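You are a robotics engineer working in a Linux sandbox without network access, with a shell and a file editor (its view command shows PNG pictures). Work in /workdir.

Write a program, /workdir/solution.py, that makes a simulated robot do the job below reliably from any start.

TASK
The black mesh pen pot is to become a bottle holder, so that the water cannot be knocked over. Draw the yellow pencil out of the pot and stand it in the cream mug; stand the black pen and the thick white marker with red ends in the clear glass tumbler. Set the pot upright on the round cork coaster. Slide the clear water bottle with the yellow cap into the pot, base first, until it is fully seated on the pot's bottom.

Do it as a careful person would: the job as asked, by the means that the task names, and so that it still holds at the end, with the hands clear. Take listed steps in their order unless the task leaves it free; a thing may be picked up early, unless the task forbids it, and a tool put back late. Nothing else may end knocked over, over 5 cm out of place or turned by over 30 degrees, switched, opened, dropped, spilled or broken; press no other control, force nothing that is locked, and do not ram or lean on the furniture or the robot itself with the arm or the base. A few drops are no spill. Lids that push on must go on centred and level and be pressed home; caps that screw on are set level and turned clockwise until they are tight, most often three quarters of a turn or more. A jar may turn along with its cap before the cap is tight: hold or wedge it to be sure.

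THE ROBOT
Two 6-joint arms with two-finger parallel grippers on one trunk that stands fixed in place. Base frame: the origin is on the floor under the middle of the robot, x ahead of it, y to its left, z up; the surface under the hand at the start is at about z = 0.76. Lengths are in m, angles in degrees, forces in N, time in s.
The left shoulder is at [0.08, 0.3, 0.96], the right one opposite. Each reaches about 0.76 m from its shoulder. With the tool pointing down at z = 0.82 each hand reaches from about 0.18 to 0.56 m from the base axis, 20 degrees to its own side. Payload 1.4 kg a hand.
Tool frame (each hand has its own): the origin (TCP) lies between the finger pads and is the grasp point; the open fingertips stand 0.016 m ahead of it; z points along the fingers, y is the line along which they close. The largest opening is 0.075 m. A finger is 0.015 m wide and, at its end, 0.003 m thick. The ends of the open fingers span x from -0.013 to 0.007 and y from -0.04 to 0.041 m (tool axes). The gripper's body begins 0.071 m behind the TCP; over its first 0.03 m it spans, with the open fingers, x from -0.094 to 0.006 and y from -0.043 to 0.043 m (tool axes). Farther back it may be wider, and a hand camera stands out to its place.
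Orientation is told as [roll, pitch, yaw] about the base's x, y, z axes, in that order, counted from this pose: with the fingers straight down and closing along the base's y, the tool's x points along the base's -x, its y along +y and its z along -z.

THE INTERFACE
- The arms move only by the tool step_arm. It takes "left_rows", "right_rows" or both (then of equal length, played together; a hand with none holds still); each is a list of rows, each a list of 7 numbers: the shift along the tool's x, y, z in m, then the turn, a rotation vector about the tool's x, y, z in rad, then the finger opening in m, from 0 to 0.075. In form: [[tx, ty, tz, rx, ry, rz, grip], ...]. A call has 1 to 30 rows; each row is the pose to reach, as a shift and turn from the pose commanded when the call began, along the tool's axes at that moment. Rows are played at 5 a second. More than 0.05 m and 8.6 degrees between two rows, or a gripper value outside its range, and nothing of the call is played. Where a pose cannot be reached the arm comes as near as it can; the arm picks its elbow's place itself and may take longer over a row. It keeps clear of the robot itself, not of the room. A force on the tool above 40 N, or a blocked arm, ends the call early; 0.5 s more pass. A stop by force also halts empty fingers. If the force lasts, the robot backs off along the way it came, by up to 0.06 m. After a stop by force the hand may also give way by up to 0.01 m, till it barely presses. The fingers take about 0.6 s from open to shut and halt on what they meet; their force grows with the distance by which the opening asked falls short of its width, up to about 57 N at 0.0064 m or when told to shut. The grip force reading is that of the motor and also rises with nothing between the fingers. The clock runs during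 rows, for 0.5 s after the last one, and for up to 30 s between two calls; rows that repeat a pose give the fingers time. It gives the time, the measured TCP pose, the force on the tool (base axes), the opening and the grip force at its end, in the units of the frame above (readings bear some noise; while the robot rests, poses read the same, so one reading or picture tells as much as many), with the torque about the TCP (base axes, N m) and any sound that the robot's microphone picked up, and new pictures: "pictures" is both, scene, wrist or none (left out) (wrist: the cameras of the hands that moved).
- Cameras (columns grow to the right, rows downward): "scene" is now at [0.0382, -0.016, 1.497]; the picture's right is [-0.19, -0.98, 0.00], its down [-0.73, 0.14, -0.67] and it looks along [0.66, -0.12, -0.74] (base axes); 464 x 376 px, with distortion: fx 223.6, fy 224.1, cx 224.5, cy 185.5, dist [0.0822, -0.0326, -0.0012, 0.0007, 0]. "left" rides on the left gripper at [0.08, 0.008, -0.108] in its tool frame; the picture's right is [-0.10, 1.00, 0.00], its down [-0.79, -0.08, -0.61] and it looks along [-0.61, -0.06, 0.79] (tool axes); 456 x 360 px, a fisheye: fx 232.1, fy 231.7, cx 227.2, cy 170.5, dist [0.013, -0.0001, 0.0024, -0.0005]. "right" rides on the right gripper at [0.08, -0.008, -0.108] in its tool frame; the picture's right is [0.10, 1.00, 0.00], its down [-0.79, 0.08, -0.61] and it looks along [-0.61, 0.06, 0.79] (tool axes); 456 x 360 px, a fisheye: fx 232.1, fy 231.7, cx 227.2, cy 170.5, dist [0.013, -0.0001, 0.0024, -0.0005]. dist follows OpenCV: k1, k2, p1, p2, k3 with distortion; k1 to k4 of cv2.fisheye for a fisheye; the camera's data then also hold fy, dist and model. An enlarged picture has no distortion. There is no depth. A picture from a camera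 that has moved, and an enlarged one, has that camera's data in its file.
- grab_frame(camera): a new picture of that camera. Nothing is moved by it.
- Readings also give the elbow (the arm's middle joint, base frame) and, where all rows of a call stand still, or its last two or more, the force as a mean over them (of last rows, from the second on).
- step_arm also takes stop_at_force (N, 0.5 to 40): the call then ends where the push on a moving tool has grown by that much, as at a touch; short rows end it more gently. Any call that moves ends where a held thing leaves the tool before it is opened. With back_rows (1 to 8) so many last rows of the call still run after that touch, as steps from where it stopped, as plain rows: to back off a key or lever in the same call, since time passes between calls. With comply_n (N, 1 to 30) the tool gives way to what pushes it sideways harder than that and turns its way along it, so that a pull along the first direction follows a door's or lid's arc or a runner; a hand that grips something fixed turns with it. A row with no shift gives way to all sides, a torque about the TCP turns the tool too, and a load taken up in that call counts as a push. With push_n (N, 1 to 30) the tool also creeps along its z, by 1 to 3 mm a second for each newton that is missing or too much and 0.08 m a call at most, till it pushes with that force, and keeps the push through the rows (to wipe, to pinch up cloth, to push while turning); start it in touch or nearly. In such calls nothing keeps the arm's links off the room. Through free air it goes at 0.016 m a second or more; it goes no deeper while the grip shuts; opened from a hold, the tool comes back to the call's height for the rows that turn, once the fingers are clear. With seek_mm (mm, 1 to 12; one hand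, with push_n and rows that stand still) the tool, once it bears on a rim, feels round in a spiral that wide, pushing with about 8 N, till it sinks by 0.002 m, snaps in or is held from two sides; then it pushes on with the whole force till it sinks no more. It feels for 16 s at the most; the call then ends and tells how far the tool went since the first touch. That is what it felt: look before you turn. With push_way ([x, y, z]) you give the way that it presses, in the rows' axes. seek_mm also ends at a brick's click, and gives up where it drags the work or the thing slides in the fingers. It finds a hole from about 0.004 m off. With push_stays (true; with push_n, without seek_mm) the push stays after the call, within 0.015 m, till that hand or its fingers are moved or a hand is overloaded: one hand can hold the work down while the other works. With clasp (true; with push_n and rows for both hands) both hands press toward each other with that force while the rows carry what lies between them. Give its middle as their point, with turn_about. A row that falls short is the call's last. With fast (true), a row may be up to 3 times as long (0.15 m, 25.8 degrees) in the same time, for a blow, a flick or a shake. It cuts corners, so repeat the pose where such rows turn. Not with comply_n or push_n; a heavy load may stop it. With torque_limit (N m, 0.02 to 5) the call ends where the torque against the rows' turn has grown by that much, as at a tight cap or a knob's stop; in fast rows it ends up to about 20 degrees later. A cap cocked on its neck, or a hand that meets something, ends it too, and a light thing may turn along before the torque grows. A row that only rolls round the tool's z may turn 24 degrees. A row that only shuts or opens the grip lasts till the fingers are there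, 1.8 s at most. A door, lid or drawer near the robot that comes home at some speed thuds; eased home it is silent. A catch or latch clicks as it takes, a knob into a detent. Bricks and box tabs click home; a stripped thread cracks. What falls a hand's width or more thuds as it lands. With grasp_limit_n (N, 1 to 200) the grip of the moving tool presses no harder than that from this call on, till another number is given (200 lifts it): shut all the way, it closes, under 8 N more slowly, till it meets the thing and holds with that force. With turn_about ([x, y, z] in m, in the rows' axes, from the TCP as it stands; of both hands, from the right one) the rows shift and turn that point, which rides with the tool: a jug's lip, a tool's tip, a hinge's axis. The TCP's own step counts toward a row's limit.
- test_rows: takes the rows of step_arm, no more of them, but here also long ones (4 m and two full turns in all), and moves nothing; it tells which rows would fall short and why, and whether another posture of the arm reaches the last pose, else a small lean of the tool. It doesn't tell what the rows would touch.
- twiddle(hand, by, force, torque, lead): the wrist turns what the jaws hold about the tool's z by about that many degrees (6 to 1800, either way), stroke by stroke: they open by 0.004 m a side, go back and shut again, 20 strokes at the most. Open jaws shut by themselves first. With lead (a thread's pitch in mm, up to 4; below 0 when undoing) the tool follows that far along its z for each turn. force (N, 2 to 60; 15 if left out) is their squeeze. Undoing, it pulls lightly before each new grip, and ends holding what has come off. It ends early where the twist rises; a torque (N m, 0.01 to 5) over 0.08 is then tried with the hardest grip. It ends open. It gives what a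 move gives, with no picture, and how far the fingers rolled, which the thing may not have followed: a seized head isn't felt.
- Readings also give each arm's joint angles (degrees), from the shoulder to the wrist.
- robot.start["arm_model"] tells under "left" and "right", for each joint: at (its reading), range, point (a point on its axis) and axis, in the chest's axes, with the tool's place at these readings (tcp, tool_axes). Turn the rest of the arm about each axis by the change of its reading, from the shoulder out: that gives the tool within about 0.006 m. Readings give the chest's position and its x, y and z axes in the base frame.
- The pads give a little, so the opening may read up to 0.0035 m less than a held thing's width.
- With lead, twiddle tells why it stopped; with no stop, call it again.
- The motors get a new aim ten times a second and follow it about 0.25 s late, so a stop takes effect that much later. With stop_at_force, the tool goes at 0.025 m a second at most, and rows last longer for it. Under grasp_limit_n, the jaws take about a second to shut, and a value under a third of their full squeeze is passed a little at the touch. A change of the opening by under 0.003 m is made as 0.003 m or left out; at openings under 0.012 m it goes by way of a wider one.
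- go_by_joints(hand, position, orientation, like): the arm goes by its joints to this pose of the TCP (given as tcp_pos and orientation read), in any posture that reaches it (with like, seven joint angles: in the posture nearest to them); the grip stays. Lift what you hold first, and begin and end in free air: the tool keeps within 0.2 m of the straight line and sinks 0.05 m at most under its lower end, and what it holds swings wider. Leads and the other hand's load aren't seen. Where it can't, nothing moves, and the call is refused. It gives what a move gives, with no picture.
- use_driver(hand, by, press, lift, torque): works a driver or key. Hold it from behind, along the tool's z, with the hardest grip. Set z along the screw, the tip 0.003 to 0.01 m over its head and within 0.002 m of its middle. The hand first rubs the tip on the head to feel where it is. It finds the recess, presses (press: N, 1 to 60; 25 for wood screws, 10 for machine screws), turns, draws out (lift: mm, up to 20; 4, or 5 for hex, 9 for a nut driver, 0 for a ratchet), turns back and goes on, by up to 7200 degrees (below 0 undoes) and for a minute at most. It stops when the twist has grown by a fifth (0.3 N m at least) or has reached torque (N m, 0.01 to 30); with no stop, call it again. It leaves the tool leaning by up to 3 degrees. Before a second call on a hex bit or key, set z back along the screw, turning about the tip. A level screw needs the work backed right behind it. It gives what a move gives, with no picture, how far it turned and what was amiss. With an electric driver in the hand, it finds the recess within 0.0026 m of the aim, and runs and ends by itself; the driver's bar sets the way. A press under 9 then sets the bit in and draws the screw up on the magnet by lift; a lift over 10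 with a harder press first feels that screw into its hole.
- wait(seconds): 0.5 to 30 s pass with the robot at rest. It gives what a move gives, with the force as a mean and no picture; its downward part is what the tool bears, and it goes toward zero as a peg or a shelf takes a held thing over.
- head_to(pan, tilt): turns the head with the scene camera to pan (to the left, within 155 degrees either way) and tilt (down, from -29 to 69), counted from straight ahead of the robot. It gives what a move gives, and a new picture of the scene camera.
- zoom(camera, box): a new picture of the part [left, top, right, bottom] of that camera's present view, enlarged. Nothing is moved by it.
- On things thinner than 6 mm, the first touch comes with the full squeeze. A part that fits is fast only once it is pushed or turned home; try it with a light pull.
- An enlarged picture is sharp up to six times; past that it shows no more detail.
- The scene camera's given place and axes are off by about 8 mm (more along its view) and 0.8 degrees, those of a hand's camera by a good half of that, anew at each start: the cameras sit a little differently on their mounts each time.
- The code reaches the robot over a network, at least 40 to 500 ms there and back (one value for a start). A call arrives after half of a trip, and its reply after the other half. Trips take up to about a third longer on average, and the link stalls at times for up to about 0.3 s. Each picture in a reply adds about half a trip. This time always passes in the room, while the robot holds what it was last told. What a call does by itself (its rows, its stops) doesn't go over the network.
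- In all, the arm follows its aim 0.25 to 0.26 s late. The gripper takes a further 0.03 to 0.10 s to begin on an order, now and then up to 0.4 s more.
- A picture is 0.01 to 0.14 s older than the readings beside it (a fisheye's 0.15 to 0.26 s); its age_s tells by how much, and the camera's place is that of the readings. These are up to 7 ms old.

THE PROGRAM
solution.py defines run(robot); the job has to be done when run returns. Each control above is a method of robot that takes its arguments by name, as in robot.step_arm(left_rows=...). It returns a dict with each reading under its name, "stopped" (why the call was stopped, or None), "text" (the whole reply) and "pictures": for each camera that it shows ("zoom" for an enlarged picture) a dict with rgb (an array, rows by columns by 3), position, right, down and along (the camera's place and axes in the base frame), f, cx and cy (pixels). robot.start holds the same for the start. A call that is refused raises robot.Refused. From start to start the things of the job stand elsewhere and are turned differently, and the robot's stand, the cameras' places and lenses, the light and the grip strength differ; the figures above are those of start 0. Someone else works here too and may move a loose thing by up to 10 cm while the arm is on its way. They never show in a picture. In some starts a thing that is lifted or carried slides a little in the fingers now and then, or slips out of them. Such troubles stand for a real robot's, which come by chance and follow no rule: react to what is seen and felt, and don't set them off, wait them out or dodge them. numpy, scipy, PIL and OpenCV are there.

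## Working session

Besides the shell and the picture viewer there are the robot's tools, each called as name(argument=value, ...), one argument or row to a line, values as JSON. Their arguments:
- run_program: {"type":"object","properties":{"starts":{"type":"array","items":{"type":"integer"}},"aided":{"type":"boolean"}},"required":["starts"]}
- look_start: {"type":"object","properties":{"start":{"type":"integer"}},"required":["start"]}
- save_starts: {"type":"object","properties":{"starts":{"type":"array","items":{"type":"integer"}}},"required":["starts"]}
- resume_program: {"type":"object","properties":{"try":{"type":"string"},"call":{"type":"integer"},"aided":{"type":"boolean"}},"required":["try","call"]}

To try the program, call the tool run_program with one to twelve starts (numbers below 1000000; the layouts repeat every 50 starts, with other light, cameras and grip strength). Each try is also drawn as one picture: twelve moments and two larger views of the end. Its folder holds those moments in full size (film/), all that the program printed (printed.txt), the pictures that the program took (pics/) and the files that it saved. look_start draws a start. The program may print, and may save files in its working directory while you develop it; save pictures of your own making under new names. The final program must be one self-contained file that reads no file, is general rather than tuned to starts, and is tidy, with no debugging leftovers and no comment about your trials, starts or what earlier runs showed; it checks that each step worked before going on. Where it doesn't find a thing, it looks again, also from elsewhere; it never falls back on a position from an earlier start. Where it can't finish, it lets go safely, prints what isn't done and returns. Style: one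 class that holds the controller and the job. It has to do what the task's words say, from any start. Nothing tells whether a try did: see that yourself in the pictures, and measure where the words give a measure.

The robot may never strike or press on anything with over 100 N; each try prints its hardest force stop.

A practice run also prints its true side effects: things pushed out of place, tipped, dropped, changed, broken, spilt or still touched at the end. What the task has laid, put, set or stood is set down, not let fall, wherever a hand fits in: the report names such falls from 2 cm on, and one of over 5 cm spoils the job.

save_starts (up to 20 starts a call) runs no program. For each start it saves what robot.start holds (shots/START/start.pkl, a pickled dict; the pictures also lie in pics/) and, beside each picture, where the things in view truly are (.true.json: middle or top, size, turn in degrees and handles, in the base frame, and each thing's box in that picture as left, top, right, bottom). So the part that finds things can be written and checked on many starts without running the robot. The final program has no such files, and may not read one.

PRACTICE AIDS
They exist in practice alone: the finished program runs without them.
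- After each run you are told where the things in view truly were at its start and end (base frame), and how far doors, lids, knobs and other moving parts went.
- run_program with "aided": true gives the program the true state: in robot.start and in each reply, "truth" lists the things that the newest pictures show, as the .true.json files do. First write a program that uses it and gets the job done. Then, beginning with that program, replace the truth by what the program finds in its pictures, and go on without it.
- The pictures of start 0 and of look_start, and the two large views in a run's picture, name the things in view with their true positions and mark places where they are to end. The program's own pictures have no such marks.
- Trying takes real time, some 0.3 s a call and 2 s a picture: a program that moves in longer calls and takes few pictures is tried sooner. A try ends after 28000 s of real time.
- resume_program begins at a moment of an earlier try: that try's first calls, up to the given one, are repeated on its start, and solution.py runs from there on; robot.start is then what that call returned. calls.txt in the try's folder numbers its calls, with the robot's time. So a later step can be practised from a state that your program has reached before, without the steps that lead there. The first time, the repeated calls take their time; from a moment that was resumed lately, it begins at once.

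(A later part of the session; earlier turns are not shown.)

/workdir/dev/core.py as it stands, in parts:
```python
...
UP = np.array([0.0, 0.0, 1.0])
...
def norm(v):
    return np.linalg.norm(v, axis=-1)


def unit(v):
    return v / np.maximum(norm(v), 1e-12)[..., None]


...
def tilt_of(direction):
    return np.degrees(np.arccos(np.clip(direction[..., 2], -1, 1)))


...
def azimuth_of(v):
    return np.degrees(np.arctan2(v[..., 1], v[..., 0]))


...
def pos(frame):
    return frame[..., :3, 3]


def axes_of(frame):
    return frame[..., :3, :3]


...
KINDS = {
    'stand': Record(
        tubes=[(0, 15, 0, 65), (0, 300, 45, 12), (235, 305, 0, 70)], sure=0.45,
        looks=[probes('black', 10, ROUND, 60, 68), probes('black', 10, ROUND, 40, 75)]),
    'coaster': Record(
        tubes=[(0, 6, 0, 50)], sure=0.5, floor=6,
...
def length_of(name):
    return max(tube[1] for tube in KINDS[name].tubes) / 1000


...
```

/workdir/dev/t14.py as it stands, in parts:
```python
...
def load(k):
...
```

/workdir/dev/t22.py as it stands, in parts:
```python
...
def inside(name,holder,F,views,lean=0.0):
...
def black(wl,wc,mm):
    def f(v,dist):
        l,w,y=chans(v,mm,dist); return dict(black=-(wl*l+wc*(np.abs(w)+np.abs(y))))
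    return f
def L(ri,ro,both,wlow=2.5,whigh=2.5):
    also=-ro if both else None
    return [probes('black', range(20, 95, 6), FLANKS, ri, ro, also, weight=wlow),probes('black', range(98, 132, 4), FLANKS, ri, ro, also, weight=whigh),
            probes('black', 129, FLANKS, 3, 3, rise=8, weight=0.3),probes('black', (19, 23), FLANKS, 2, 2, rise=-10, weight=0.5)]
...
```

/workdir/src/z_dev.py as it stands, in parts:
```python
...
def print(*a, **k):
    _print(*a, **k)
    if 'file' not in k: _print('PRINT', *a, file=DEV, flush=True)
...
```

```bash
cd /workdir && sed -n 1,320p src/d_job.py
```

```text
class BottleHolderJob:
    """Controls the robot and does the job."""

    def __init__(self, robot):
        self.robot = robot
        self.arms = {}
        for index, hand in enumerate(SIDES):
            self.arms[hand] = Record(
                chain=make_chain(robot.start['arm_model'][hand], robot.start['chest position']),
                faults=6 + len(FAULT_SPREAD) * index + np.arange(len(FAULT_SPREAD)),
                opening=OPEN, lead=np.zeros(6), drag=np.zeros(6), load=0.0, held=None, in_hand=None, origin=None, source=None, learnt_at=None)
        self.take_readings(robot.start)
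        for arm in self.arms.values():
            arm.command = arm.reading
        # The scene camera's error and both arms' faults, as a Kalman filter knows them.
        self.belief = np.zeros(6 + 2 * len(FAULT_SPREAD))
        self.doubt = np.diag(np.r_[SCENE_SPREAD, FAULT_SPREAD, FAULT_SPREAD] ** 2)
        self.desk = self.scene = None
        self.things = {}    # name: frame, for what has been seen and is not in a hand

    # ------------------------------------------------------------ moving

    def take_readings(self, reply):
        for hand, arm in self.arms.items():
            spin = Rotation.from_euler('xyz', reply[f'{hand}_orientation'], degrees=True).as_matrix()
            arm.reading = pose(reply[f'{hand}_tcp_pos'], spin @ aim(0, 90))
            arm.joints = np.radians(reply[f'{hand}_joint angles'])[JOINTS]
            arm.gap = reply[f'{hand}_finger_gap']

    def fault_effects(self, hand, joints):
        arm = self.arms[hand]
        return fault_effects(arm.chain, joints, arm.load)

    def tool(self, hand):
        """Where the tool truly is."""
        arm = self.arms[hand]
        return nudged(arm.reading, self.belief[arm.faults] @ self.fault_effects(hand, arm.joints))

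    def solve(self, hand, tools):
        """For true tool poses: the readings that go with them, the joint angles, and which are in reach."""
        arm = self.arms[hand]
        joints, _ = inverse(arm.chain, tools)
        readings = nudged(tools, -self.belief[arm.faults] @ self.fault_effects(hand, joints))
        joints, miss = inverse(arm.chain, readings, joints)
        corners = forward(arm.chain, joints)[1][:, 1:4]
        slack = norm(np.diff(corners, axis=1)).sum(1) - norm(corners[:, 2] - corners[:, 0])
        return readings, joints, (miss < 5e-4) & (slack > 0.006)

    def play(self, hand, commands, **options):
        """Sends poses as rows. A call that is stopped is a setback."""
        arm = self.arms[hand]
        for first in range(0, len(commands), 30):
            part = commands[first:first + 30]
            steps = np.linalg.inv(arm.command) @ part
            rows = np.c_[pos(steps), turn_of(axes_of(steps)), np.full(len(part), arm.opening)]
            reply = self.robot.step_arm(**{f'{hand}_rows': rows.tolist()}, **options)
            self.take_readings(reply)
            arm.command = arm.reading if reply['stopped'] else part[-1]
            if arm.held and arm.gap < KINDS[arm.held].width / 2000:
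                name, arm.held, arm.load = arm.held, None, 0.0
                raise RuntimeError(f'the {name} slipped out of the fingers')
            if reply['stopped']:
                raise RuntimeError(f"the {hand} arm was stopped: {reply['stopped']}")

    def follow(self, hand, waypoints, pace=0.03):
        """Goes through true tool poses on straight lines, about pace m a row."""
        arm, stops = self.arms[hand], [self.tool(hand), *waypoints]
        tools = np.concatenate([stops[0][None]] + [ease(a, b, pace) for a, b in zip(stops, stops[1:])])
        readings, joints, _ = self.solve(hand, tools)
        drag = [arm.drag]
        for step in np.diff(joints, axis=0):
            drag.append(np.clip(drag[-1] + step / 0.002, -1, 1))
        arm.drag, commands = drag[-1], [arm.command]
        for goal in nudged(readings, arm.lead + trailing(arm.chain, joints, arm.load, np.array(drag)))[1:]:
            commands += [*glide(commands[-1], goal, max(1.5 * pace, 0.008), 8)]
        self.play(hand, np.array(commands[1:] + commands[-1:]))

    def settle(self, hand, goal, tolerance=0.0012):
        """Leads the command on until the soft joints have brought the tool to its goal."""
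        arm, most = self.arms[hand], np.array([0.025] * 3 + [0.08] * 3)
        for _ in range(4):
            error = step_between(self.tool(hand), goal)
            if norm(error * [1, 1, 0.5, 0.15, 0.15, 0.15]) < tolerance:
                return
            arm.lead = np.clip(arm.lead + 0.7 * error, -most, most)
            self.follow(hand, [goal], 0.01)

    def set_fingers(self, hand, opening, force=30):
        arm = self.arms[hand]
        arm.opening = opening
        self.play(hand, np.array([arm.command] * 3), grasp_limit_n=force)

    # ------------------------------------------------------------ planning

    def parts(self, hand):
        arm = self.arms[hand]
        return arm_parts(arm.chain, arm.joints, self.tool(hand), arm.gap)

    def gaps(self, hand, tools, opening, load=None, apart=()):
        """For tool poses: the gap to the table or the other hand, and to each thing; -1 where out of reach.

        load: spheres of a held thing in the tool frame, which may touch the table and the things in apart.
        """
        flat = tools.reshape(-1, 4, 4)
        _, joints, reachable = self.solve(hand, flat)
        gaps = np.full((len(flat), len(self.things) + 1), -1.0)
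        if reachable.any():
            flat = flat[reachable]
            bare = loaded = np.concatenate(arm_parts(self.arms[hand].chain, joints[reachable], flat, opening), 1)
            if load is not None:
                held = np.concatenate([carry(flat, load[:, :3]), np.tile(load[:, 3:], (len(flat), 1, 1))], -1)
                loaded = np.concatenate([bare, held], 1)
            lowest = bare if apart else loaded
            partner = carry(self.tool(OTHER[hand]), PARTNER_MIDDLES)
            room = np.minimum(lowest[..., 2] - TABLE, norm(lowest[..., None, :3] - partner).min(-1) - 0.1)
            gaps[reachable] = np.transpose(
                [(room - lowest[..., 3]).min(1)]
                + [thing_gap(KINDS[name], frame, bare if name in apart else loaded)
                   for name, frame in self.things.items()])
        return gaps.reshape(*tools.shape[:-2], -1)

    def crowding(self, gaps, room=0.012):
        """The cost of coming near things along a way (the last axis but one); pens yield to a nudge."""
        least = gaps.min(-2)
        allowed = np.array([0.002] + [-0.004 if name in PENS else -0.0005 for name in self.things])
        return ((np.maximum(room - least, 0) / 0.004) ** 2).sum(-1) + np.where((least < allowed).any(-1), 1e3, 0) \
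            + np.where(least.min(-1) < -0.5, 1e5, 0)

    def load_of(self, name, in_hand):
        spheres = thing_spheres(KINDS[name])
        return np.c_[carry(in_hand, spheres[:, :3]), spheres[:, 3]]

    def travel(self, hand, goal):
        """Goes to a pose by the cheapest of some ways over and around the things."""
        arm, start = self.arms[hand], self.tool(hand)
        load = self.load_of(arm.held, arm.in_hand) if arm.held else None

        def raised(tool, level, back):
            inward = unit((arm.chain.points[0] - pos(tool)) * [1, 1, 0])
            return shifted(tool, max(level - pos(tool)[2], 0) * UP + back * inward)
        ways = [[goal]]
        middle = nudged(start, step_between(start, goal) / 2)
        for level, back in grid((0, 0.95, 0.99, 1.03, 1.07, 1.11), (0, 0.05, 0.11)):
            ways += [[raised(start, level, back), raised(goal, level, back), goal],
                     [raised(start, level, back), goal], [raised(goal, level, back), goal],
                     [raised(middle, level, back), goal], [raised(middle, level, -back), goal]]
        tracks = [np.concatenate([glide(a, b, 0.015, 6) for a, b in zip([start] + way, way)]) for way in ways]
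        gaps = self.gaps(hand, np.concatenate([start[None]] + tracks), max(arm.gap, arm.opening), load)
        gaps = gaps[1:] + np.clip(0.004 - gaps[0], 0, 0.03) * (gaps[0] > -0.5)
        costs = [self.crowding(gap, 0.02) + self.crowding(gap[:, None], 0.03).clip(0, 60).sum() / 20 + 0.3 * len(gap)
                 for gap in np.split(gaps, np.cumsum([len(track) for track in tracks])[:-1])]
        if min(costs) > 1e3:
            raise RuntimeError(f'no free way for the {hand} arm')
        arm.lead = arm.lead / 2
        self.follow(hand, ways[int(np.argmin(costs))], (0.015 if arm.load > 2 else 0.02) if arm.held else 0.035)

    def ways_round(self, hand, frames, grips):
        """Tool poses for each grip, turned round the axis of each frame, with their indices and awkwardness."""
        which, grip, spin = grid(range(len(frames)), range(len(grips)), range(0, 360, 8)).T
        tools = frames[which] @ pose(np.zeros(3), turn(np.outer(np.radians(spin), UP))) @ grips[grip]
        outward = unit((pos(tools) - self.arms[hand].chain.points[0]) * [1, 1, 0])
        sideways = np.degrees(np.arcsin((axes_of(tools)[..., 2] * np.cross(UP, outward)).sum(-1)))
        keep = (np.abs(sideways) < 55) & ((axes_of(tools)[..., 2] * outward).sum(-1) > -0.1)
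        return tools[keep], which[keep], grip[keep], (sideways[keep] / 25) ** 2

    def stand_off(self, name, tools):
        """The poses from which a thing is approached, and to which the hand withdraws."""
        back, up = (0.07, 0.015) if name == 'bottle' else (0.035, 0.035)
        return shifted(tools, up * UP - back * axes_of(tools)[..., 2])

    def approach_gaps(self, hand, name, tools, opening):
        step = pos(self.stand_off(name, tools)) - pos(tools)
        return self.gaps(hand, np.stack([shifted(tools, share * step) for share in (0, 0.15, 0.4, 1)], 1), opening)

    def opening_for(self, name):
        return min(OPEN, KINDS[name].width / 1000 + (0.022 if name in ('pot', 'pencil') else 0.013))

    def depth_in(self, holder):
        """How far a thing has to rise to be well clear of what it stands in."""
        return 0.03 if holder not in HOLDERS else length_of(holder) - floor_of(holder) + 0.024

    def seats(self, name, holder):
        """The frames in which a thing may be left in or on a holder, and how little each is liked."""
        floor = pos(self.things[holder]) + floor_of(holder) * UP
        if name not in PENS:
            return upright(floor)[None], np.zeros(1)
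        lean, way = grid((9, 20), range(0, 360, 45)).T
        depth, slope = length_of(holder) - floor_of(holder), np.tan(np.radians(lean))
        out = KINDS[holder].bore / 1000 - radius_of(name) - 0.005 - depth * slope
        return (upright(floor + out[:, None] * heading(way) + 0.003 * UP, unit(slope[:, None] * heading(way) + UP)),
                (lean - 9) / 4)

    def placings(self, hand, name, holder, grips):
        """Tool poses that set a thing down, the grip that each goes with, and their costs."""
        seats, dislike = self.seats(name, holder)
        tools, seat, grip, cost = self.ways_round(hand, seats, grips)
        cost += dislike[seat]
        fine = self.solve(hand, shifted(tools, self.depth_in(holder) * UP))[2]
        tools, grip, cost = tools[fine], grip[fine], cost[fine]
        for index in set(grip):
            mine = np.flatnonzero(grip == index)
            way = np.stack([shifted(tools[mine], share * self.depth_in(holder) * UP) for share in (0, 0.5, 1)], 1)
            gaps = np.concatenate([self.gaps(hand, way, KINDS[name].width / 1000, self.load_of(name, np.linalg.inv(grips[index])), (holder, 'coaster')),
                                   self.approach_gaps(hand, name, tools[mine], self.opening_for(name))], 1)
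            cost[mine] += self.crowding(gaps, 0.02)
        return tools, grip, cost

    def plan_pick(self, name, holder, hands):
        """The best hand and grip to take a thing, such that it can also be set down."""
        best = Record(cost=np.inf)
        grips, dislike = grips_for(name)
        for hand in hands:
            frame = self.things.pop(name)
            _, grip, cost = self.placings(hand, name, holder, grips)
            self.things[name] = frame
            later = np.array([cost[grip == index].min(initial=1e5) for index in range(len(grips))])
            plan = self.plan_grasp(hand, name, grips, dislike + later)
            best = plan if plan.cost < best.cost else best
        return best

    def plan_grasp(self, hand, name, grips, extra, like=None):
        tools, _, grip, cost = self.ways_round(hand, self.things[name][None], grips)
        lifted = shifted(tools, self.depth_in(self.holder_of(name)) * UP)
        cost += extra[grip] + np.where(self.solve(hand, lifted)[2], 0, 1e5)
        cost += self.crowding(self.approach_gaps(hand, name, tools, self.opening_for(name)))
        if like is not None:
            cost += 10 * np.minimum(norm(step_between(like, tools)[:, 3:]), 1)
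        best = cost.argmin()
        return Record(name=name, hand=hand, tool=tools[best], cost=cost[best], grips=grips, extra=extra, grip=grips[grip[best]])

    # ------------------------------------------------------------ looking

    def post(self, hand, point):
        """The pose, out of the way, from which a hand watches a point."""
        place = np.array([0.32, 0.32 * SIDES[hand], 1.09])
        sight = unit(point - place + [0.09, -0.06 * SIDES[hand], 0])
        return pose(place, aim(np.clip(azimuth_of(sight), -38, 38), np.clip(tilt_of(sight) - 76, 26, 60)))

    def learn(self, hand, view, reach):
        """Finds a hand camera's true place by the table's grain, and from that the arm's faults."""
        arm = self.arms[hand]
        effects, reading = self.fault_effects(hand, arm.joints), arm.reading
        view.pose = self.tool(hand) @ arm.mount
        match = register(self.desk, view, reach)
        if match is None:
            return False
        local = arm.faults[:6]
        fade = np.ones(len(self.belief))
        fade[local] = 0 if arm.learnt_at is None else np.exp(-norm(arm.joints - arm.learnt_at) / 0.6)
        belief, doubt = self.belief * fade, self.doubt * np.outer(fade, fade)
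        doubt[local, local] += (1 - 0.95 * fade[local] ** 2) * FAULT_SPREAD[:6] ** 2

        def predict(step):
            state = belief + step
            camera = nudged(reading, state[arm.faults] @ effects) @ arm.mount
            return project(view, on_table(nudged(self.scene.pose, state[:6]), match[0]), camera)
        step, doubt = fit_pixels(predict, match[1], match[2], doubt)
        if step[local] @ (step[local] / FAULT_SPREAD[:6] ** 2) > 60:
            return False
        self.belief, self.doubt, arm.learnt_at = belief + step, doubt, arm.joints
        self.desk.view.pose = nudged(self.scene.pose, self.belief[:6])
        return True

    def scene_mosaic(self):
        (f, _), (cx, cy), (height, width) = self.scene.focal, self.scene.centre, self.scene.rgb.shape[:2]
        half = 0.28 * f * np.array([1, height / width])
        middles = grid((cx - 0.5 * f, cx, cx + 0.5 * f), (cy - 0.24 * f, cy + 0.18 * f))
        return mosaic([self.enlarged('scene', middle, half) for middle in middles])

    def enlarged(self, camera, middle, half):
        box = [int(n) for n in (*(middle - half), *(middle + half))]
        return make_view(self.robot.zoom(camera=camera, box=box)['pictures']['zoom'])

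    def calibrate(self):
        """Shows both hand cameras the table from some poses, and works out where cameras and tools truly are."""
        shots = {hand: [] for hand in SIDES}
        for hand, side in SIDES.items():
            self.follow(hand, [pose([min(pos(self.arms[hand].reading)[0], 0.44), 0.3 * side, 1.02], aim(0, 75))])
        for x, y, z, azimuth, dip in CALIBRATION_POSES:
            for hand, side in SIDES.items():
                self.follow(hand, [pose([x, y * side, z], aim(azimuth * side, dip))], 0.035)
                view = make_view(self.robot.grab_frame(camera=hand)['pictures'][hand])
                shots[hand].append((view, self.arms[hand].reading, self.arms[hand].joints))
        reply = self.robot.head_to(pan=0, tilt=52)
        self.scene = make_view(reply['pictures']['scene'])
        self.desk = make_desk(self.scene_mosaic())
        for hand, arm in self.arms.items():
            arm.nominal = np.linalg.inv(shots[hand][0][1]) @ shots[hand][0][0].pose
            views = [make_view(self.robot.start['pictures'][hand])] + [shot[0] for shot in shots[hand]]
            arm.mount = fit_mount(views, arm.nominal)
        for index in np.roll(range(len(CALIBRATION_POSES)), 1):
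            for hand, arm in self.arms.items():
                view, arm.reading, arm.joints = shots[hand][index]
                self.learn(hand, view, 36 if arm.learnt_at is None else 16)
        self.take_readings(reply)
        self.doubt[:6], self.doubt[:, :6] = 0, 0
        if any(arm.learnt_at is None for arm in self.arms.values()):
            raise RuntimeError("a hand's camera could not be matched to the table")

    def close_up(self, camera, point, radius):
        """An enlarged view of the room round a point, or None if the camera does not face it."""
        if camera == 'scene':
            whole, given, true = self.desk.view, self.scene.pose, self.desk.view.pose
            whole = Record(**{**vars(self.scene), 'pose': true})
        else:
            arm = self.arms[camera]
            whole = make_view(self.robot.grab_frame(camera=camera)['pictures'][camera])
            given = whole.pose
            if norm(arm.joints - arm.learnt_at) > 0.01:
                self.learn(camera, whole, 8)
            true = whole.pose = self.tool(camera) @ arm.mount
        size, distance = np.array(whole.rgb.shape[1::-1]), norm(point - pos(true))
        half = np.clip(whole.focal[0] * np.arctan(radius / distance), size[0] / 12, size[1] / 2.6)
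        middle = project(whole, point)
        if np.any(np.abs(middle - size / 2) > size / 2 + half / 2):
            return None
        view = self.enlarged(camera, np.clip(middle, half, size - half - 1), half)
        view.pose = true @ np.linalg.inv(given) @ view.pose
```

```bash
cd /workdir && sed -n 320,620p src/d_job.py; cat src/z_dev.py
```

```text
        view.pose = true @ np.linalg.inv(given) @ view.pose
        hide(view, self.parts('left') + self.parts('right'), distance + 0.02)
        return view

    def look(self, point, radius=0.13):
        views = [self.close_up(camera, point, radius) for camera in (*SIDES, 'scene')]
        return [view for view in views if view is not None]

    def holder_of(self, name):
        """What a thing stands in or on, if anything."""
        frame = self.things.get(name)
        if frame is None or tilt_of(axes_of(frame)[:, 2]) > 60:
            return None
        for holder in HOLDERS if name in PENS else {'pot': ['coaster'], 'bottle': ['pot']}.get(name, []):
            if holder in self.things and norm((pos(frame) - pos(self.things[holder]))[:2]) < radius_of(holder):
                return holder
        return None

    def unblocked(self, name, views):
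        """The views, less what the plainer things in front hide of this one."""
        order = PENS if name in PENS else STANDING[1:]
        blockers = [outline_of(other, self.things[other]) for other in order[:(*order, name).index(name)]
                    if other in self.things and other != 'coaster' and name != 'stand']
        place = pos(self.things[name]) if name in self.things else None
        return [veiled(view, name, [part for part in blockers if place is None or norm(
            (part[0, :3] - pos(view.pose))[:2]) < norm((place - pos(view.pose))[:2]) + 0.09], np.inf) for view in views]

    def find_standing(self, name, views, spots):
        """The best place for an upright thing among spots on the table, or on what it is to stand on."""
        base = GOALS.get(name)
        rivals = [other for other in STANDING[:STANDING.index(name)]
                  if other in self.things and name not in ('coaster', GOALS.get(other))]

        def place(spots):
            feet, penalty = np.c_[spots, np.full(len(spots), TABLE)], np.zeros(len(spots))
            if base in self.things:
                on_base = norm(spots - pos(self.things[base])[:2]) < radius_of(base)
                feet[on_base, 2] = pos(self.things[base])[2] + floor_of(base)
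            for other in rivals:
                apart = norm(spots - pos(self.things[other])[:2])
                penalty += 9 * (apart < radius_of(name) + radius_of(other) - 0.015)
            return pose(feet), penalty
        rough = best_fit(name, views, place, spots, 2)
        return best_fit(name, views, place, square(pos(rough.frame), 0.004, 0.0004), 0)

    def find_inside(self, name, holder, views):
        """The best place for a pen that stands in a holder."""
        floor = pos(self.things[holder]) + floor_of(holder) * UP
        depth, room = length_of(holder) - floor_of(holder), KINDS[holder].bore / 1000 - radius_of(name)

        def place(guesses):
            foot, rim = guesses[:, :3], np.c_[guesses[:, 3:], np.full(len(guesses), depth)]
            penalty = (100 * np.maximum(norm(foot[:, :2]) - room - 0.004, 0) + 0.05 * (foot[:, 2] / 0.002) ** 2
                       + 100 * np.maximum(norm(rim[:, :2]) - room - 0.003, 0))
            return upright(floor + foot, unit(rim - foot)), penalty
        guesses = np.random.default_rng(0).uniform(-1, 1, (20000, 5)) * [room, room, 0.002, room, room] * 1.05
        return best_fit(name, views, place, guesses[place(guesses)[1] < 0.05], 10, 0.2)

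    def find_held(self, hand, views):
        """Measures how a thing sits in the fingers, where it may have slid or swung."""
        arm, tool = self.arms[hand], self.tool(hand)
        spread = np.array([0.007, 0.0015, 0.007, 0.025, 0.1, 0.025])

        def place(steps):
            return (tool @ pose(steps[:, :3], turn(steps[:, 3:])) @ arm.in_hand,
                    0.03 * np.log1p((steps / spread) ** 2).sum(1))
        noise = np.random.default_rng(0).standard_normal((9000, 6)) * spread
        fit = best_fit(arm.held, [veiled(view, arm.held, [], 0) for view in views], place,
                       noise * np.repeat([0.3, 1, 2], 3000)[:, None], 14, 0.9 * KINDS[arm.held].sure)
        if fit.quality >= 0.8:
            arm.in_hand = np.linalg.inv(tool) @ fit.frame
        return fit.quality >= 0.8

    def update_standing(self, name, views, spots):
        """Finds an upright thing again; less evidence will do where it was last seen. Tells if it was found."""
        views, before = self.unblocked(name, views), self.things.get(name)
        fit = self.find_standing(name, views, spots)
        if before is not None and norm(pos(fit.frame) - pos(before)) > 0.01:
            stay = self.find_standing(name, views, square(pos(before), 0.006, 0.002))
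            near = norm(pos(fit.frame) - pos(before)) < 0.03
            if fit.quality < max(1, stay.quality + (0 if near else 0.4)):
                fit = stay
        found = fit.quality >= (0.55 if before is not None and norm(pos(fit.frame) - pos(before)) < 0.012 else 1)
        if found:
            for other in PENS:
                if self.holder_of(other) == name:
                    self.things[other] = shifted(self.things[other], pos(fit.frame) - pos(before))
            self.things[name] = fit.frame
        return found

    def update_pen(self, name, views, holders):
        """Finds a pen again in one of some holders. Tells if it was found."""
        views, before = self.unblocked(name, views), self.holder_of(name)
        best = 1
        for holder in holders:
            fit = self.find_inside(name, holder, views)
            if fit.quality + 0.35 * (holder == before) > best:
                best, self.things[name] = fit.quality + 0.35 * (holder == before), fit.frame
        return best > 1

    def take_stock(self):
        """With both hands out of the way, finds all things afresh."""
        middle = np.array([0.55, 0.05, 0.82])
        for hand in SIDES:
            self.travel(hand, self.post(hand, middle))
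        scene = self.scene_mosaic()
        scene.pose = self.desk.view.pose
        hide(scene, self.parts('left') + self.parts('right'), 1.0)
        spots = grid(np.arange(0.28, 0.92, 0.0025), np.arange(-0.5, 0.55, 0.0025))
        for name in STANDING:
            if not self.update_standing(name, [scene], spots):
                self.things.pop(name, None)
        for name in ('pot', 'bottle'):
            if self.holder_of(name):
                self.update_standing(name, [scene], square(pos(self.things[name]), 0.015, 0.0025))
        holders = [holder for holder in HOLDERS if holder in self.things]
        middle = np.mean([pos(self.things[holder]) for holder in holders] or [middle], 0) + 0.09 * UP
        views = [scene] + [view for view in (self.close_up(hand, middle, 0.24) for hand in SIDES) if view]
        for name in PENS:
            if not self.update_pen(name, views, [holder for holder in ('pot', GOALS[name]) if holder in holders]):
                self.things.pop(name, None)

    def check_round(self, name, height, radius=0.14):
        """Looks closely at a thing and updates all near it. Gives the views, and whether the thing was found."""
        holder = self.holder_of(name) if name in PENS else name
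        point = pos(self.things[name]) + height * UP
        views, found = self.look(point, radius), {}
        for other in STANDING[1:]:
            if other in self.things and (other == holder or norm((pos(self.things[other]) - point)[:2]) < 0.16):
                found[other] = self.update_standing(other, views, square(pos(self.things[other]), 0.115, 0.0025))
        for other in PENS:
            if holder and self.holder_of(other) == holder:
                found[other] = self.update_pen(other, views, [holder])
        return views, found[name]

    # ------------------------------------------------------------ the job

    def line_up(self, plan):
        """Brings the open hand before a thing, following it if it was moved. Gives the plan that then holds."""
        name, hand = plan.name, plan.hand
        for _ in range(5):
            start = self.stand_off(name, plan.tool)
            self.travel(hand, start)
            self.settle(hand, start, 0.003)
            if not (self.check_round(name, 0.1)[1] or self.check_round(name, 0.1, 0.26)[1]):
                raise RuntimeError(f'the {name} is not where it was')
            plan = self.plan_grasp(hand, name, plan.grips, plan.extra, plan.tool)
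            if plan.cost > 1e3:
                raise RuntimeError(f'there is no room to take the {name}')
            change = step_between(start, self.stand_off(name, plan.tool))
            if norm(change[:3]) < 0.015 and norm(change[3:]) < 0.3:
                return plan
        raise RuntimeError(f'the {name} does not stay in place')

    def pick(self, plan):
        name, hand, arm = plan.name, plan.hand, self.arms[plan.hand]
        self.travel(OTHER[hand], self.post(OTHER[hand], pos(self.things[name]) + 0.08 * UP))
        self.set_fingers(hand, self.opening_for(name))
        plan = self.line_up(plan)
        start = self.stand_off(name, plan.tool)
        halfway = nudged(start, 0.4 * step_between(start, plan.tool))
        self.follow(hand, [start, halfway], 0.008)
        self.settle(hand, halfway, 0.0015)
        self.follow(hand, [plan.tool], 0.006)
        self.settle(hand, plan.tool, 0.002)
        self.set_fingers(hand, 0.0, 40 if name == 'bottle' else 25)
        if not fits_gap(name, arm.gap):
            self.set_fingers(hand, self.opening_for(name))
            self.follow(hand, [start], 0.008)
            raise RuntimeError(f'the fingers missed the {name}')
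        arm.source = self.holder_of(name)
        arm.origin = self.things.pop(name)
        arm.in_hand = np.linalg.inv(self.tool(hand)) @ arm.origin
        if name != 'pot':
            arm.in_hand[1, 3] -= (arm.in_hand @ [0, 0, pos(plan.grip)[2], 1])[1]
        arm.held, arm.load = name, KINDS[name].weight
        lifted = shifted(plan.tool, self.depth_in(arm.source) * UP)
        self.follow(hand, [lifted], 0.01)
        self.settle(hand, lifted, 0.004)

    def plan_place(self, hand, holder):
        arm = self.arms[hand]
        tools, _, cost = self.placings(hand, arm.held, holder, np.linalg.inv(arm.in_hand)[None])
        if len(cost):
            change = step_between(self.tool(hand), shifted(tools, self.depth_in(holder) * UP))
            cost += 3 * norm(change[:, 3:]) + 30 * norm(change[:, :3])
        if cost.min(initial=1e5) > 1e3:
            raise RuntimeError(f'there is no room to bring the {arm.held} to the {holder}')
        return tools[cost.argmin()]

    def hover(self, hand, holder):
        """Lines the held thing up over its holder, following that if it was moved. Gives the pose to set it down."""
        name, rise, trusted = self.arms[hand].held, self.depth_in(holder) * UP, False
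        goal = self.plan_place(hand, holder)
        for _ in range(6):
            above = shifted(goal, rise)
            self.travel(hand, above)
            self.settle(hand, above, 0.003)
            views, found = self.check_round(holder, 0.08 if name == 'pot' else 0.13)
            self.find_held(hand, views)
            if not (found or trusted):
                inward = unit((self.arms[hand].chain.points[0] - pos(above)) * [1, 1, 0])
                self.travel(hand, shifted(above, 0.09 * inward + 0.07 * (UP + [0, SIDES[hand], 0])))
                trusted = self.check_round(holder, 0.08, 0.24)[1]
                if not trusted:
                    raise RuntimeError(f'the {holder} is not where it was')
            if name not in self.undone()[0]:
                raise RuntimeError(f'the {next(iter(self.undone()[0]))} has left its place')
            goal = self.plan_place(hand, holder)
            change = step_between(self.tool(hand), shifted(goal, rise))
            if norm(change[:3]) < 0.015 and norm(change[3:]) < 0.2:
                return goal
        raise RuntimeError(f'the {name} could not be lined up with the {holder}')

    def place(self, hand, holder):
        arm, name, rise = self.arms[hand], self.arms[hand].held, self.depth_in(holder) * UP
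        self.travel(OTHER[hand], self.post(OTHER[hand], pos(self.things[holder]) + 0.14 * UP))
        for _ in range(3):
            goal = self.hover(hand, holder)
            entry, low = shifted(goal, rise - 0.012 * UP), shifted(goal, 0.012 * UP)
            self.follow(hand, [shifted(goal, rise), entry], 0.006)
            self.settle(hand, entry)
            self.follow(hand, [low], 0.007)
            self.settle(hand, low, 0.002)
            self.find_held(hand, self.check_round(holder, 0.07)[0])
            gap = pos(self.things[holder]) + floor_of(holder) * UP - pos(self.tool(hand) @ arm.in_hand)
            if norm(gap[:2]) < (0.03 if name in PENS else 0.012) and -0.04 < gap[2] < 0.005:
                self.set_down(hand, shifted(self.tool(hand), gap * [name == 'pot', name == 'pot', 1]))
                return
            self.follow(hand, [shifted(goal, rise)], 0.007)
        raise RuntimeError(f'the {name} does not go into its place')

    def set_down(self, hand, goal):
        """Lowers the held thing till its support bears it, lets go and withdraws."""
        arm, name = self.arms[hand], self.arms[hand].held
        self.follow(hand, [shifted(goal, 0.006 * UP), shifted(goal, -0.002 * UP)], 0.003)
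        if arm.load:
            arm.load = 0.0
            self.follow(hand, [goal], 0.003)
        self.things[name], arm.held = self.tool(hand) @ arm.in_hand, None
        self.set_fingers(hand, self.opening_for(name))
        self.follow(hand, [self.stand_off(name, self.tool(hand))], 0.008)

    def put_back(self, hand):
        """Returns the held thing to where it was taken from."""
        arm = self.arms[hand]
        goal = arm.origin @ np.linalg.inv(arm.in_hand)
        self.travel(hand, shifted(goal, self.depth_in(arm.source) * UP))
        self.follow(hand, [shifted(goal, 0.012 * UP)], 0.007)
        self.settle(hand, shifted(goal, 0.012 * UP), 0.002)
        self.set_down(hand, goal)

    def is_done(self, name, holder):
        if self.holder_of(name) != holder:
            return False
        return name in PENS or norm((pos(self.things[name]) - pos(self.things[holder]))[:2]) < 0.012

    def undone(self):
        steps = [{name: holder for name, holder in step.items() if not self.is_done(name, holder)} for step in STEPS]
        return [step for step in steps if step]

    def do(self, step):
        missing = [name for name in (*step, *step.values()) if name not in self.things]
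        if missing:
            raise RuntimeError(f'the {missing[0]} was not found')
        plans = [self.plan_pick(name, holder, SIDES) for name, holder in step.items()]
        plan = min(plans, key=lambda plan: plan.cost)
        if plan.cost > 1e3:
            raise RuntimeError(f'there is no way to move the {plan.name}')
        self.pick(plan)
        self.place(plan.hand, step[plan.name])

    def run(self):
        self.calibrate()
        setbacks = 0
        for _ in range(20):
            try:
                for hand, arm in self.arms.items():
                    if arm.held:
                        self.put_back(hand)
                self.take_stock()
                if not self.undone():
                    print('The job is done.')
                    return
                self.do(self.undone()[0])
            except (RuntimeError, self.robot.Refused) as setback:
                print(f'Setback: {setback}.')
                setbacks += 1
                if setbacks > 2:
                    break


def run(robot):
    BottleHolderJob(robot).run()


# ---- development logging
import pickle, time, traceback
np.set_printoptions(precision=1, suppress=True, linewidth=220)
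DEV = open('dev.txt', 'w')
def dprint(*a): print(*a, file=DEV, flush=True)
TRUE_NAMES = {'pen pot': 'pot', 'marker pen': 'marker', 'water bottle': 'bottle'}
_print = print
def print(*a, **k):
    _print(*a, **k)
    if 'file' not in k: _print('PRINT', *a, file=DEV, flush=True)
def mmdeg(s): return np.r_[s[:3] * 1000, np.degrees(s[3:])]
class Spy:
    def __init__(s, r): s.r = r; s.start = r.start; s.Refused = r.Refused; s.n = 0; s.busy = (); s.truth = {}; s.t = 0; s.note(r.start); s.calls = []
    def note(s, rep):
        s.t = rep.get('t', s.t)
        for a in rep.get('truth') or []:
            n = TRUE_NAMES.get(a['name'], a['name'])
            if n in KINDS and 'size' in a and (n != 'pen' or abs(a['size'][0] - 0.142) < 0.0015 and a['size'][1] > 0.0105 and ('pen' in s.truth or a['centre'][2] > 0.8)) and not (n == 'pen' and a['centre'][0] > 0.7 and a['centre'][1] > 0.3):
                if n in s.truth and n not in s.busy and norm(np.subtract(a['centre'], s.truth[n]['centre'])) > 0.006:
                    dprint('   TRUE move', n, np.subtract(a['centre'], s.truth[n]['centre']) * 1000, 'tilt', a['tilt'], 'call', s.n)
                s.truth[n] = a
    def __getattr__(s, k):
        def f(**kw):
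            rep = getattr(s.r, k)(**kw); s.n += 1; s.note(rep)
            s.calls.append((k, kw, {a: b for a, b in rep.items() if a not in ('pictures', 'truth')}))
            if k == 'step_arm' and ('short' in rep['text'] or rep['stopped'] or 'sound' in rep['text'].lower() or 'heard' in rep['text'].lower()): dprint('   TEXT', s.n, ' '.join(l for l in rep['text'].split('\n') if not l.startswith(('left_', 'right_', 'chest', 'head')))[:400])
            return rep
        return f
def run(robot):
    spy = Spy(robot); job = BottleHolderJob(spy); log = []; t0 = time.time()
    def wrap(name, after):
        g = getattr(job, name)
        def f(*a, **k):
            r = g(*a, **k); after(r, *a); return r
        setattr(job, name, f)
    def say(*a): dprint('[%d %.0f/%.0fs]' % (spy.n, spy.t, time.time() - t0), *a)
    def desc(F): return '%s tilt %.0f' % ((pos(F) - TABLE * UP) * 1000, tilt_of(axes_of(F)[:, 2]))
    def tdesc(T): return '%s az %.0f dip %.0f' % (pos(T) * 1000, azimuth_of(axes_of(T)[:, 2]), tilt_of(axes_of(T)[:, 2]) - 90)
    def keep(tag, name, views, extra=None):
        log.append(Record(tag=tag, name=name, call=spy.n, things=dict(job.things), truth=dict(spy.truth), extra=extra, views=[id(v.rgb) for v in views]))
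        for v in views: store.setdefault(id(v.rgb), Record(**{**vars(getattr(v, 'base', v)), 'tones': None}))
    store = {}; last = {}
    g_learn = job.learn
    def learn(h, v, reach):
        a = job.tool(h); ok = g_learn(h, v, reach); say('  learn', h, ok, mmdeg(step_between(a, job.tool(h)))); return ok
    job.learn = learn
    wrap('find_standing', lambda r, n, V, s: (say('  stand', n, desc(r.frame), 'q %.2f' % r.quality, len(V), len(s)), keep('standing', n, V, (r.frame, r.quality))))
    wrap('find_inside', lambda r, n, h, V: (say('  inside', n, h, desc(r.frame), 'q %.2f' % r.quality, len(V)), keep('inside', n, V, ((r.frame, r.quality), h))))
    wrap('update_standing', lambda r, n, *a: r or say('  MISS', n))
    wrap('update_pen', lambda r, n, *a: r or say('  MISS', n))
    wrap('set_down', lambda r, h, g: say('SET DOWN'))
    g_held = job.find_held
    def held(h, V):
        arm = job.arms[h]; a = arm.in_hand; r = g_held(h, V); say('  held', arm.held, 'q %.2f' % quality(arm.held, [veiled(v, arm.held, [], 0) for v in V], job.tool(h) @ arm.in_hand), 'change', mmdeg(step_between(a, arm.in_hand)), desc(job.tool(h) @ arm.in_hand)); keep('held', arm.held, V, (job.tool(h), a, arm.in_hand)); return r
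    job.find_held = held
    wrap('plan_grasp', lambda r, *a: say(' plan', r.name, r.hand, 'cost %.1f' % r.cost, tdesc(r.tool)))
    wrap('plan_place', lambda r, *a: say(' plan place', a, tdesc(r)))
    wrap('settle', lambda r, h, goal, *a: say('  settle', mmdeg(step_between(goal, job.tool(h))), 'lead', mmdeg(job.arms[h].lead)))
    def fingers(r, h, o, *a):
        say(' fingers', h, o, 'gap', job.arms[h].gap)
    wrap('set_fingers', fingers)
    g_pick = job.pick
    def pick(plan): spy.busy = (plan.name,); say('PICK', plan.name, plan.hand); g_pick(plan); say('LIFTED gap', job.arms[plan.hand].gap)
    job.pick = pick
    def truth(n):
        a = spy.truth.get(n); return '' if a is None else 'true %s z %s' % (np.array(a['centre']) * 1000 - [0, 0, 760], a.get('foot_top_z'))
    g_fit = job.find_held
    def held2(h, V): r = g_fit(h, V); n = job.arms[h].held; say('     centre', (job.tool(h) @ job.arms[h].in_hand @ [0, 0, length_of(n) / 2, 1])[:3] * 1000 - [0, 0, 760], truth(n)); return r
    job.find_held = held2
    g_unb = job.unblocked
    def unb(n, V):
        W = g_unb(n, V)
        for v, w in zip(V, W): w.base = v
        return W
    job.unblocked = unb
    def stock(r): spy.busy = (); say('STOCK', job.undone())
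    wrap('take_stock', stock)
    g_play = job.play; moves = []
    def play(h, c, **k):
        arm = job.arms[h]
        try: g_play(h, c, **k)
        finally: moves.append((h, c[-1], arm.reading, arm.joints, arm.held, arm.gap, spy.n))
    job.play = play
    try: job.run()
    except Exception: dprint(traceback.format_exc()); print('EXC', traceback.format_exc().strip().split('\n')[-1])
    say('END')
    for v in store.values(): v.tones = None
    pickle.dump(dict(log=log, views=store, moves=moves, calls=spy.calls, start={k: v for k, v in robot.start.items() if k != 'pictures'}, desk=job.desk and job.desk.view, belief=job.belief, mounts={h: getattr(a, 'mount', None) for h, a in job.arms.items()}), open('log.pkl', 'wb'))
```

```bash
cd /workdir && cat dev/t22.py dev/penset.py dev/brief.sh dev/ed.py dev/show.py dev/t20.py dev/t21.py dev/strip.py
```

```text
import core
from show import *
D=pickle.load(open('dev/pens.pkl','rb')); st=pickle.load(open('shots/0/start.pkl','rb')); job=BottleHolderJob(Record(start=st))
def chans(v,mm,dist):
    tone=log_colour(blur(v.rgb.astype(np.float32),max(0.5,mm/1000*v.focal[0]/dist)))
    return tone.mean(2),tone[...,0]-tone[...,1],tone[...,1]-tone[...,2]
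def inside(name,holder,F,views,lean=0.0):
    floor = pos(F) + floor_of(holder) * UP
    depth, room = length_of(holder) - floor_of(holder), KINDS[holder].bore / 1000 - radius_of(name)
    def place(g):
        foot, rim = g[:, :3], np.c_[g[:, 3:], np.full(len(g), depth)]
        pen = (100 * np.maximum(norm(foot[:, :2]) - room - 0.004, 0) + 0.05 * (foot[:, 2] / 0.002) ** 2 + 100 * np.maximum(norm(rim[:, :2]) - room - 0.003, 0))
        return upright(floor + foot, unit(rim - foot)), pen+lean*np.clip((room-0.003-norm(rim[:,:2]))/0.005,0,1)
    g = np.random.default_rng(0).uniform(-1, 1, (20000, 5)) * [room, room, 0.002, room, room] * 1.05
    return best_fit(name, views, place, g[place(g)[1] < 0.05+lean], 10)
def test(tag,name,tonef,looks,lean=0.0,verbose=False):
    K=KINDS[name]; K.looks=looks; E=[];Q=[];FQ=[];A=[]; h=length_of(name)-0.021
    for d in D:
        if d.name!=name: continue
        V=[]
        for v in d.views:
            w=Record(**vars(v)); dist=norm(pos(d.things[d.holder])+0.1*UP-pos(v.pose)); w.tones={k:np.where(v.hidden,np.nan,t) for k,t in tonef(w,dist).items()}; V.append(w)
        f=inside(name,d.holder,d.things[d.holder],V,lean)
        if d.true is None: FQ.append(f.quality*K.sure)
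        else:
            E.append(1000*norm(((f.frame-d.true)@[0,0,h,1])[:2])); Q.append(f.quality*K.sure); A.append(np.degrees(np.arccos(min(1,axes_of(f.frame)[:,2]@axes_of(d.true)[:,2]))))
            if verbose and E[-1]>3: print('  ',d.run,d.call,d.holder,'%.1f %.2f'%(E[-1],Q[-1]))
    print(tag,'err med %.1f p90 %.1f max %.1f n>3 %d | ang %.1f p90 %.1f | q min %.2f p10 %.2f med %.2f false max %.2f'%(np.median(E),np.percentile(E,90),max(E),sum(np.array(E)>3),np.median(A),np.percentile(A,90),min(Q),np.percentile(Q,10),np.median(Q),max(FQ)),flush=True)
def black(wl,wc,mm):
    def f(v,dist):
        l,w,y=chans(v,mm,dist); return dict(black=-(wl*l+wc*(np.abs(w)+np.abs(y))))
    return f
def L(ri,ro,both,wlow=2.5,whigh=2.5):
    also=-ro if both else None
    return [probes('black', range(20, 95, 6), FLANKS, ri, ro, also, weight=wlow),probes('black', range(98, 132, 4), FLANKS, ri, ro, also, weight=whigh),
            probes('black', 129, FLANKS, 3, 3, rise=8, weight=0.3),probes('black', (19, 23), FLANKS, 2, 2, rise=-10, weight=0.5)]
if __name__=='__main__':
    C=[('base',black(1.67,1.67,0),L(2.5,7.5,1),0),('blur.8',black(1.67,1.67,.8),L(2.5,7.5,1),0),('chroma',black(1.2,3,.8),L(2.5,7.5,1),0),('chroma2',black(2,5,.8),L(2.5,7.5,1),0),
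       ('r3.3',black(2,5,.8),L(3.3,7,1),0),('single',black(2,5,.8),L(3.3,7,0),0),('lean',black(2,5,.8),L(3.3,7,1),0.15),('light',black(3,3,.8),L(3.3,7,1),0.15)]
    for t,f,l,lean in C[int(sys.argv[1])::2]: test(t,'pen',f,l,lean)
# collect (views, things, true frame) for pens in holders
from show import *
import glob,os
def true_frame(e,name,holder):
    t=e.truth[name]; h=e.truth[holder]; hc=np.array(h['centre'])
    if holder=='mug': hc=hc-0.019*heading(h['yaw'])
    c=np.array(t['centre']); 
    if norm((c-hc)[:2])>0.06: return None
    L=length_of(name); rim=pos(e.things[holder])[2]+length_of(holder); room=KINDS[holder].bore/1000-radius_of(name)+0.0005; best=None
    zt=t['foot_top_z']
    for a in (t['yaw'],t['yaw']+180):
        for tl in np.arange(0,42,0.25):
            ax=np.sin(np.radians(tl))*heading(a)+np.cos(np.radians(tl))*UP
            r=norm((c+ax*(rim-c[2])/ax[2]-hc)[:2]); f=norm((c-ax*L/2-hc)[:2])
            ext=L*ax[2]+radius_of(name)*np.sin(np.radians(tl))
            err=(abs(r-room+radius_of(name)*(1/ax[2]-1))/0.001)**2*(name!='marker' or holder!='pot')+((ext-(zt[1]-zt[0]))/0.002)**2+(max(f-room-0.006,0)/0.001)**2+(name=='marker' and holder=='pot')*tl
            if best is None or err<best[0]: best=(err,ax)
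    off=(pos(e.things[holder])-hc)*[1,1,0]
    return upright(c+off-best[1]*L/2,best[1])
if __name__=='__main__':
  D=[]
  for run in sys.argv[1:]:
    L=load(run); seen=set()
    for e in L['log']:
        if e.tag!='inside': continue
        holder=e.extra[1]
        if holder not in ('pot',GOALS[e.name]) or e.name not in e.truth or holder not in e.truth: continue
        F=true_frame(e,e.name,holder)
        key=(e.name,holder,None if F is None else tuple(np.round(e.truth[e.name]['centre'],3)),tuple(tuple(np.round(pos(L['views'][i].pose)/0.03)) for i in e.views))
        if key in seen: continue
        seen.add(key)
        D.append(Record(run=run,call=e.call,name=e.name,holder=holder,true=F,things=e.things,views=[L['views'][i] for i in e.views]))
  # crop the big mosaics to save memory
  for d in D:
    for i,v in enumerate(d.views):
        u=project(v,pos(d.things[d.holder])+0.08*UP); h=int(v.focal[0]*0.15/norm(pos(d.things[d.holder])+0.08*UP-pos(v.pose)))
        x0,y0=np.clip(u-h,0,np.array(v.rgb.shape[1::-1])-8).astype(int); x1,y1=np.maximum(u+h,[x0+8,y0+8]).astype(int)
        d.views[i]=Record(**{**vars(v),'rgb':v.rgb[y0:y1,x0:x1].copy(),'hidden':v.hidden[y0:y1,x0:x1].copy(),'centre':v.centre-[x0,y0]})
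  pickle.dump(D,open('dev/pens.pkl','wb')); print(len(D),[sum(d.name==n and d.true is not None for d in D) for n in PENS],sum(d.true is None for d in D))
#!/bin/bash
# brief.sh RUN [from to] : condensed log
f=runs/$1/dev.txt
awk -v a=${2:-0} -v b=${3:-9999} '{ if (match($0,/^\[[0-9]+/)) n=substr($0,2,RLENGTH-1)+0; if (n>=a && n<=b) print }' $f | grep -Ev "${X:-learn|settle|  stand |inside| plan |fingers}" | sed -E 's/^\[([0-9]+) [^]]*\]/\1/; s/ +/ /g' | cut -c1-${W:-170}
def sub(f,*pairs):
    p='/workdir/src/'+f; s=open(p).read()
    for a,b in zip(pairs[::2],pairs[1::2]):
        assert s.count(a)==1,(s.count(a),a)
        s=s.replace(a,b)
    open(p,'w').write(s)
def swap(f,name,new):
    "replace a whole def (method or function)"
    import re
    p='/workdir/src/'+f; s=open(p).read()
    m=re.search(r'^( *)def %s\(.*?(?=\n\n+(?:\1| {0,4})(?:def |# ---|class |[A-Z]+[, ])|\Z)'%name,s,re.S|re.M); assert m,name
    ind=len(m.group(1)); L=s[m.start():].split('\n'); n=1
    while n<len(L) and (not L[n].strip() or len(L[n])-len(L[n].lstrip())>ind): n+=1
    while not L[n-1].strip(): n-=1
    open(p,'w').write(s[:m.start()]+'\n'.join([new.strip('\n')]+L[n:]))
import sys,pickle; sys.path[:0]=['dev','.']
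from core import *
from mont import mont
np.set_printoptions(precision=2,suppress=True,linewidth=200)
def load(run): return pickle.load(open(f'runs/{run}/log.pkl','rb'))
def draw(v,things,size=380):
    im=np.ascontiguousarray(v.rgb[...,::-1]).copy()
    if v.hidden is not None: im[v.hidden]=im[v.hidden]*0.7+np.array([70,0,0])
    k=size/im.shape[0]; im=cv2.resize(im,None,fx=k,fy=k,interpolation=cv2.INTER_AREA)
    for n,F in things.items():
        if n in PENS: P=np.array([[0,0,0],[0,0,length_of(n)]])
        else: P=np.vstack([(t[2]+t[3])/1000*heading(np.arange(0,360,20))+t[1]/1000*UP for t in KINDS[n].tubes[::2]]+[radius_of(n)*heading(np.arange(0,360,20))]*(n=='bottle'))
        for u in (project(v,carry(F,P))+.5)*k-.5:
            if np.abs(u).max()<3000: cv2.circle(im,(int(u[0]*8),int(u[1]*8)),20 if n in PENS else 9,(255,255,0),-1,cv2.LINE_AA,3)
    return im
if __name__=='__main__':
    L=load(sys.argv[1]); ims=[]; lab=[]
    for c in map(int,sys.argv[2:]):
        E=[e for e in L['log'] if e.call==c]; e=E[-1]; T=dict(e.things)
        for x in E:
            if x.tag=='held': T[x.name]=x.extra[0]@x.extra[2]
        if e.tag!='held': T[e.name]=e.extra[0] if e.tag=='standing' else e.extra[0][0]
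        for i in e.views: ims.append(draw(L['views'][i],T,int(__import__('os').environ.get('S',380)))); lab.append(c)
    mont(ims,'view/a.png',int(__import__('os').environ.get('C',3)),1,lab)
from t17 import *
L=load(sys.argv[1]); ims=[]; lab=[]
for c in map(int,sys.argv[3:]):
  for e in L['log']:
    if e.call==c and e.name==sys.argv[2] and e.tag=='inside' and e.extra[1]=='pot':
        print(c,e.truth[e.name]['centre'],e.truth['pot']['centre'],pos(e.things['pot']))
        for i in e.views: ims.append(crop(L['views'][i],pos(e.things['pot'])+0.075*UP,0.085,330,{e.name:e.extra[0][0]})); lab.append(c)
mont(ims,'view/a.png',6,1,lab)
from strip import *
D=pickle.load(open('dev/pens.pkl','rb')); rng=np.random.default_rng(int(sys.argv[2]))
S=[d for d in D if d.name==sys.argv[1] and d.true is not None]; ims=[]; lab=[]
for i in rng.choice(len(S),int(sys.argv[3]),replace=False):
    for v in S[i].views: ims.append(strip(v,S[i].true,-10,180,14,2.5)); lab.append(S[i].run[-1])
mont(ims,'view/a.png',27,1,lab)
from show import *
def strip(v,F,lo=-25,hi=170,half=22,k=4):
    axis=axes_of(F)[:,2]; side=unit(np.cross(axis,pos(v.pose)-pos(F)))
    h=np.arange(hi,lo,-1/k)/1000; s=np.arange(-half,half,1/k)/1000
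    P=pos(F)+h[:,None,None]*axis+s[None,:,None]*side
    im=np.ascontiguousarray(sample(v.rgb.astype(np.float32),project(v,P),0).astype(np.uint8)[...,::-1])
    for z in range(lo//10*10+10,hi,10):
        y=int((hi-z)*k); cv2.line(im,(0,y),(14 if z%50==0 else 6,y),(0,255,255),1)
    return im
if __name__=='__main__':
    L=load('010_start1'); ims=[]; lab=[]
    for e in L['log']:
        if e.name=='pen' and (e.tag=='held' and e.call==157 or e.tag=='inside' and e.extra[1]=='pot' and e.call in (131,140)):
            F=e.extra[0]@e.extra[1] if e.tag=='held' else e.extra[0][0]
            print(e.call,pos(F)+0.071*axes_of(F)[:,2],e.truth['pen'])
            for i in e.views: ims.append(strip(L['views'][i],F)); lab.append(e.call)
    mont(ims,'view/a.png',9,1,lab)
```

View /workdir/start0/pics/000_scene.png

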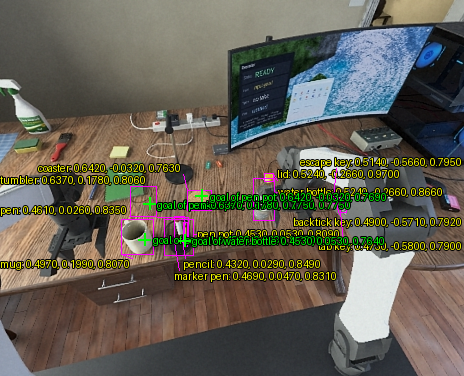

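```bash
cd /workdir && python3 -c "
import json
for a in json.load(open('shots/0/pics/000_scene.true.json'))[:30] if isinstance(json.load(open('shots/0/pics/000_scene.true.json')),list) else [json.load(open('shots/0/pics/000_scene.true.json'))]:
    print(str(a)[:330])
" | head -30; cat > dev/t23.py <<'E'
from t22 import *
def fits(name,tonef,looks,lean=0):
    K=KINDS[name]; K.looks=looks; R=[]
    for d in D:
        if d.name!=name or d.true is None: continue
        V=[]
        for v in d.views:
            w=Record(**vars(v)); dist=norm(pos(d.things[d.holder])+0.1*UP-pos(v.pose)); w.tones={k:np.where(v.hidden,np.nan,t) for k,t in tonef(w,dist).items()}; V.append(w)
        f=inside(name,d.holder,d.things[d.holder],V,lean); h=length_of(name)-0.021
        e=1000*((f.frame-d.true)@[0,0,h,1])[:3]; ax=axes_of(d.true)[:,2]; u=unit(ax*[1,1,0])
        print(d.run,d.call,d.holder,len(V),e,'along lean %.1f across %.1f'%(e@u,e@np.cross(UP,u)),'tilt %.1f %.1f az %.0f %.0f q %.2f'%(tilt_of(ax),tilt_of(axes_of(f.frame)[:,2]),azimuth_of(ax),azimuth_of(axes_of(f.frame)[:,2]),f.quality*K.sure))
fits('pen',black(2,5,.8),L(2.5,7.5,1))
E
PYTHONPATH=dev python3 dev/t23.py
```

```text
{'time_s': 0.0, 'things': [{'name': 'pencil', 'centre': [0.432, 0.029, 0.849], 'size': [0.172, 0.008, 0.008], 'yaw': 48.0, 'tilt': 96, 'foot_top_z': [0.763, 0.935], 'box': [183, 222, 187, 246]}, {'name': 'mug', 'centre': [0.497, 0.199, 0.807], 'size': [0.116, 0.078, 0.095], 'yaw': 33.0, 'tilt': 0, 'foot_top_z': [0.76, 0.855], 'hTraceback (most recent call last):
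  File "/workdir/dev/t23.py", line 1, in <module>
    from t22 import *
  File "/workdir/dev/t22.py", line 1, in <module>
    import core
  File "/workdir/dev/core.py", line 3, in <module>
    import cv2
ModuleNotFoundError: No module named 'cv2'
```

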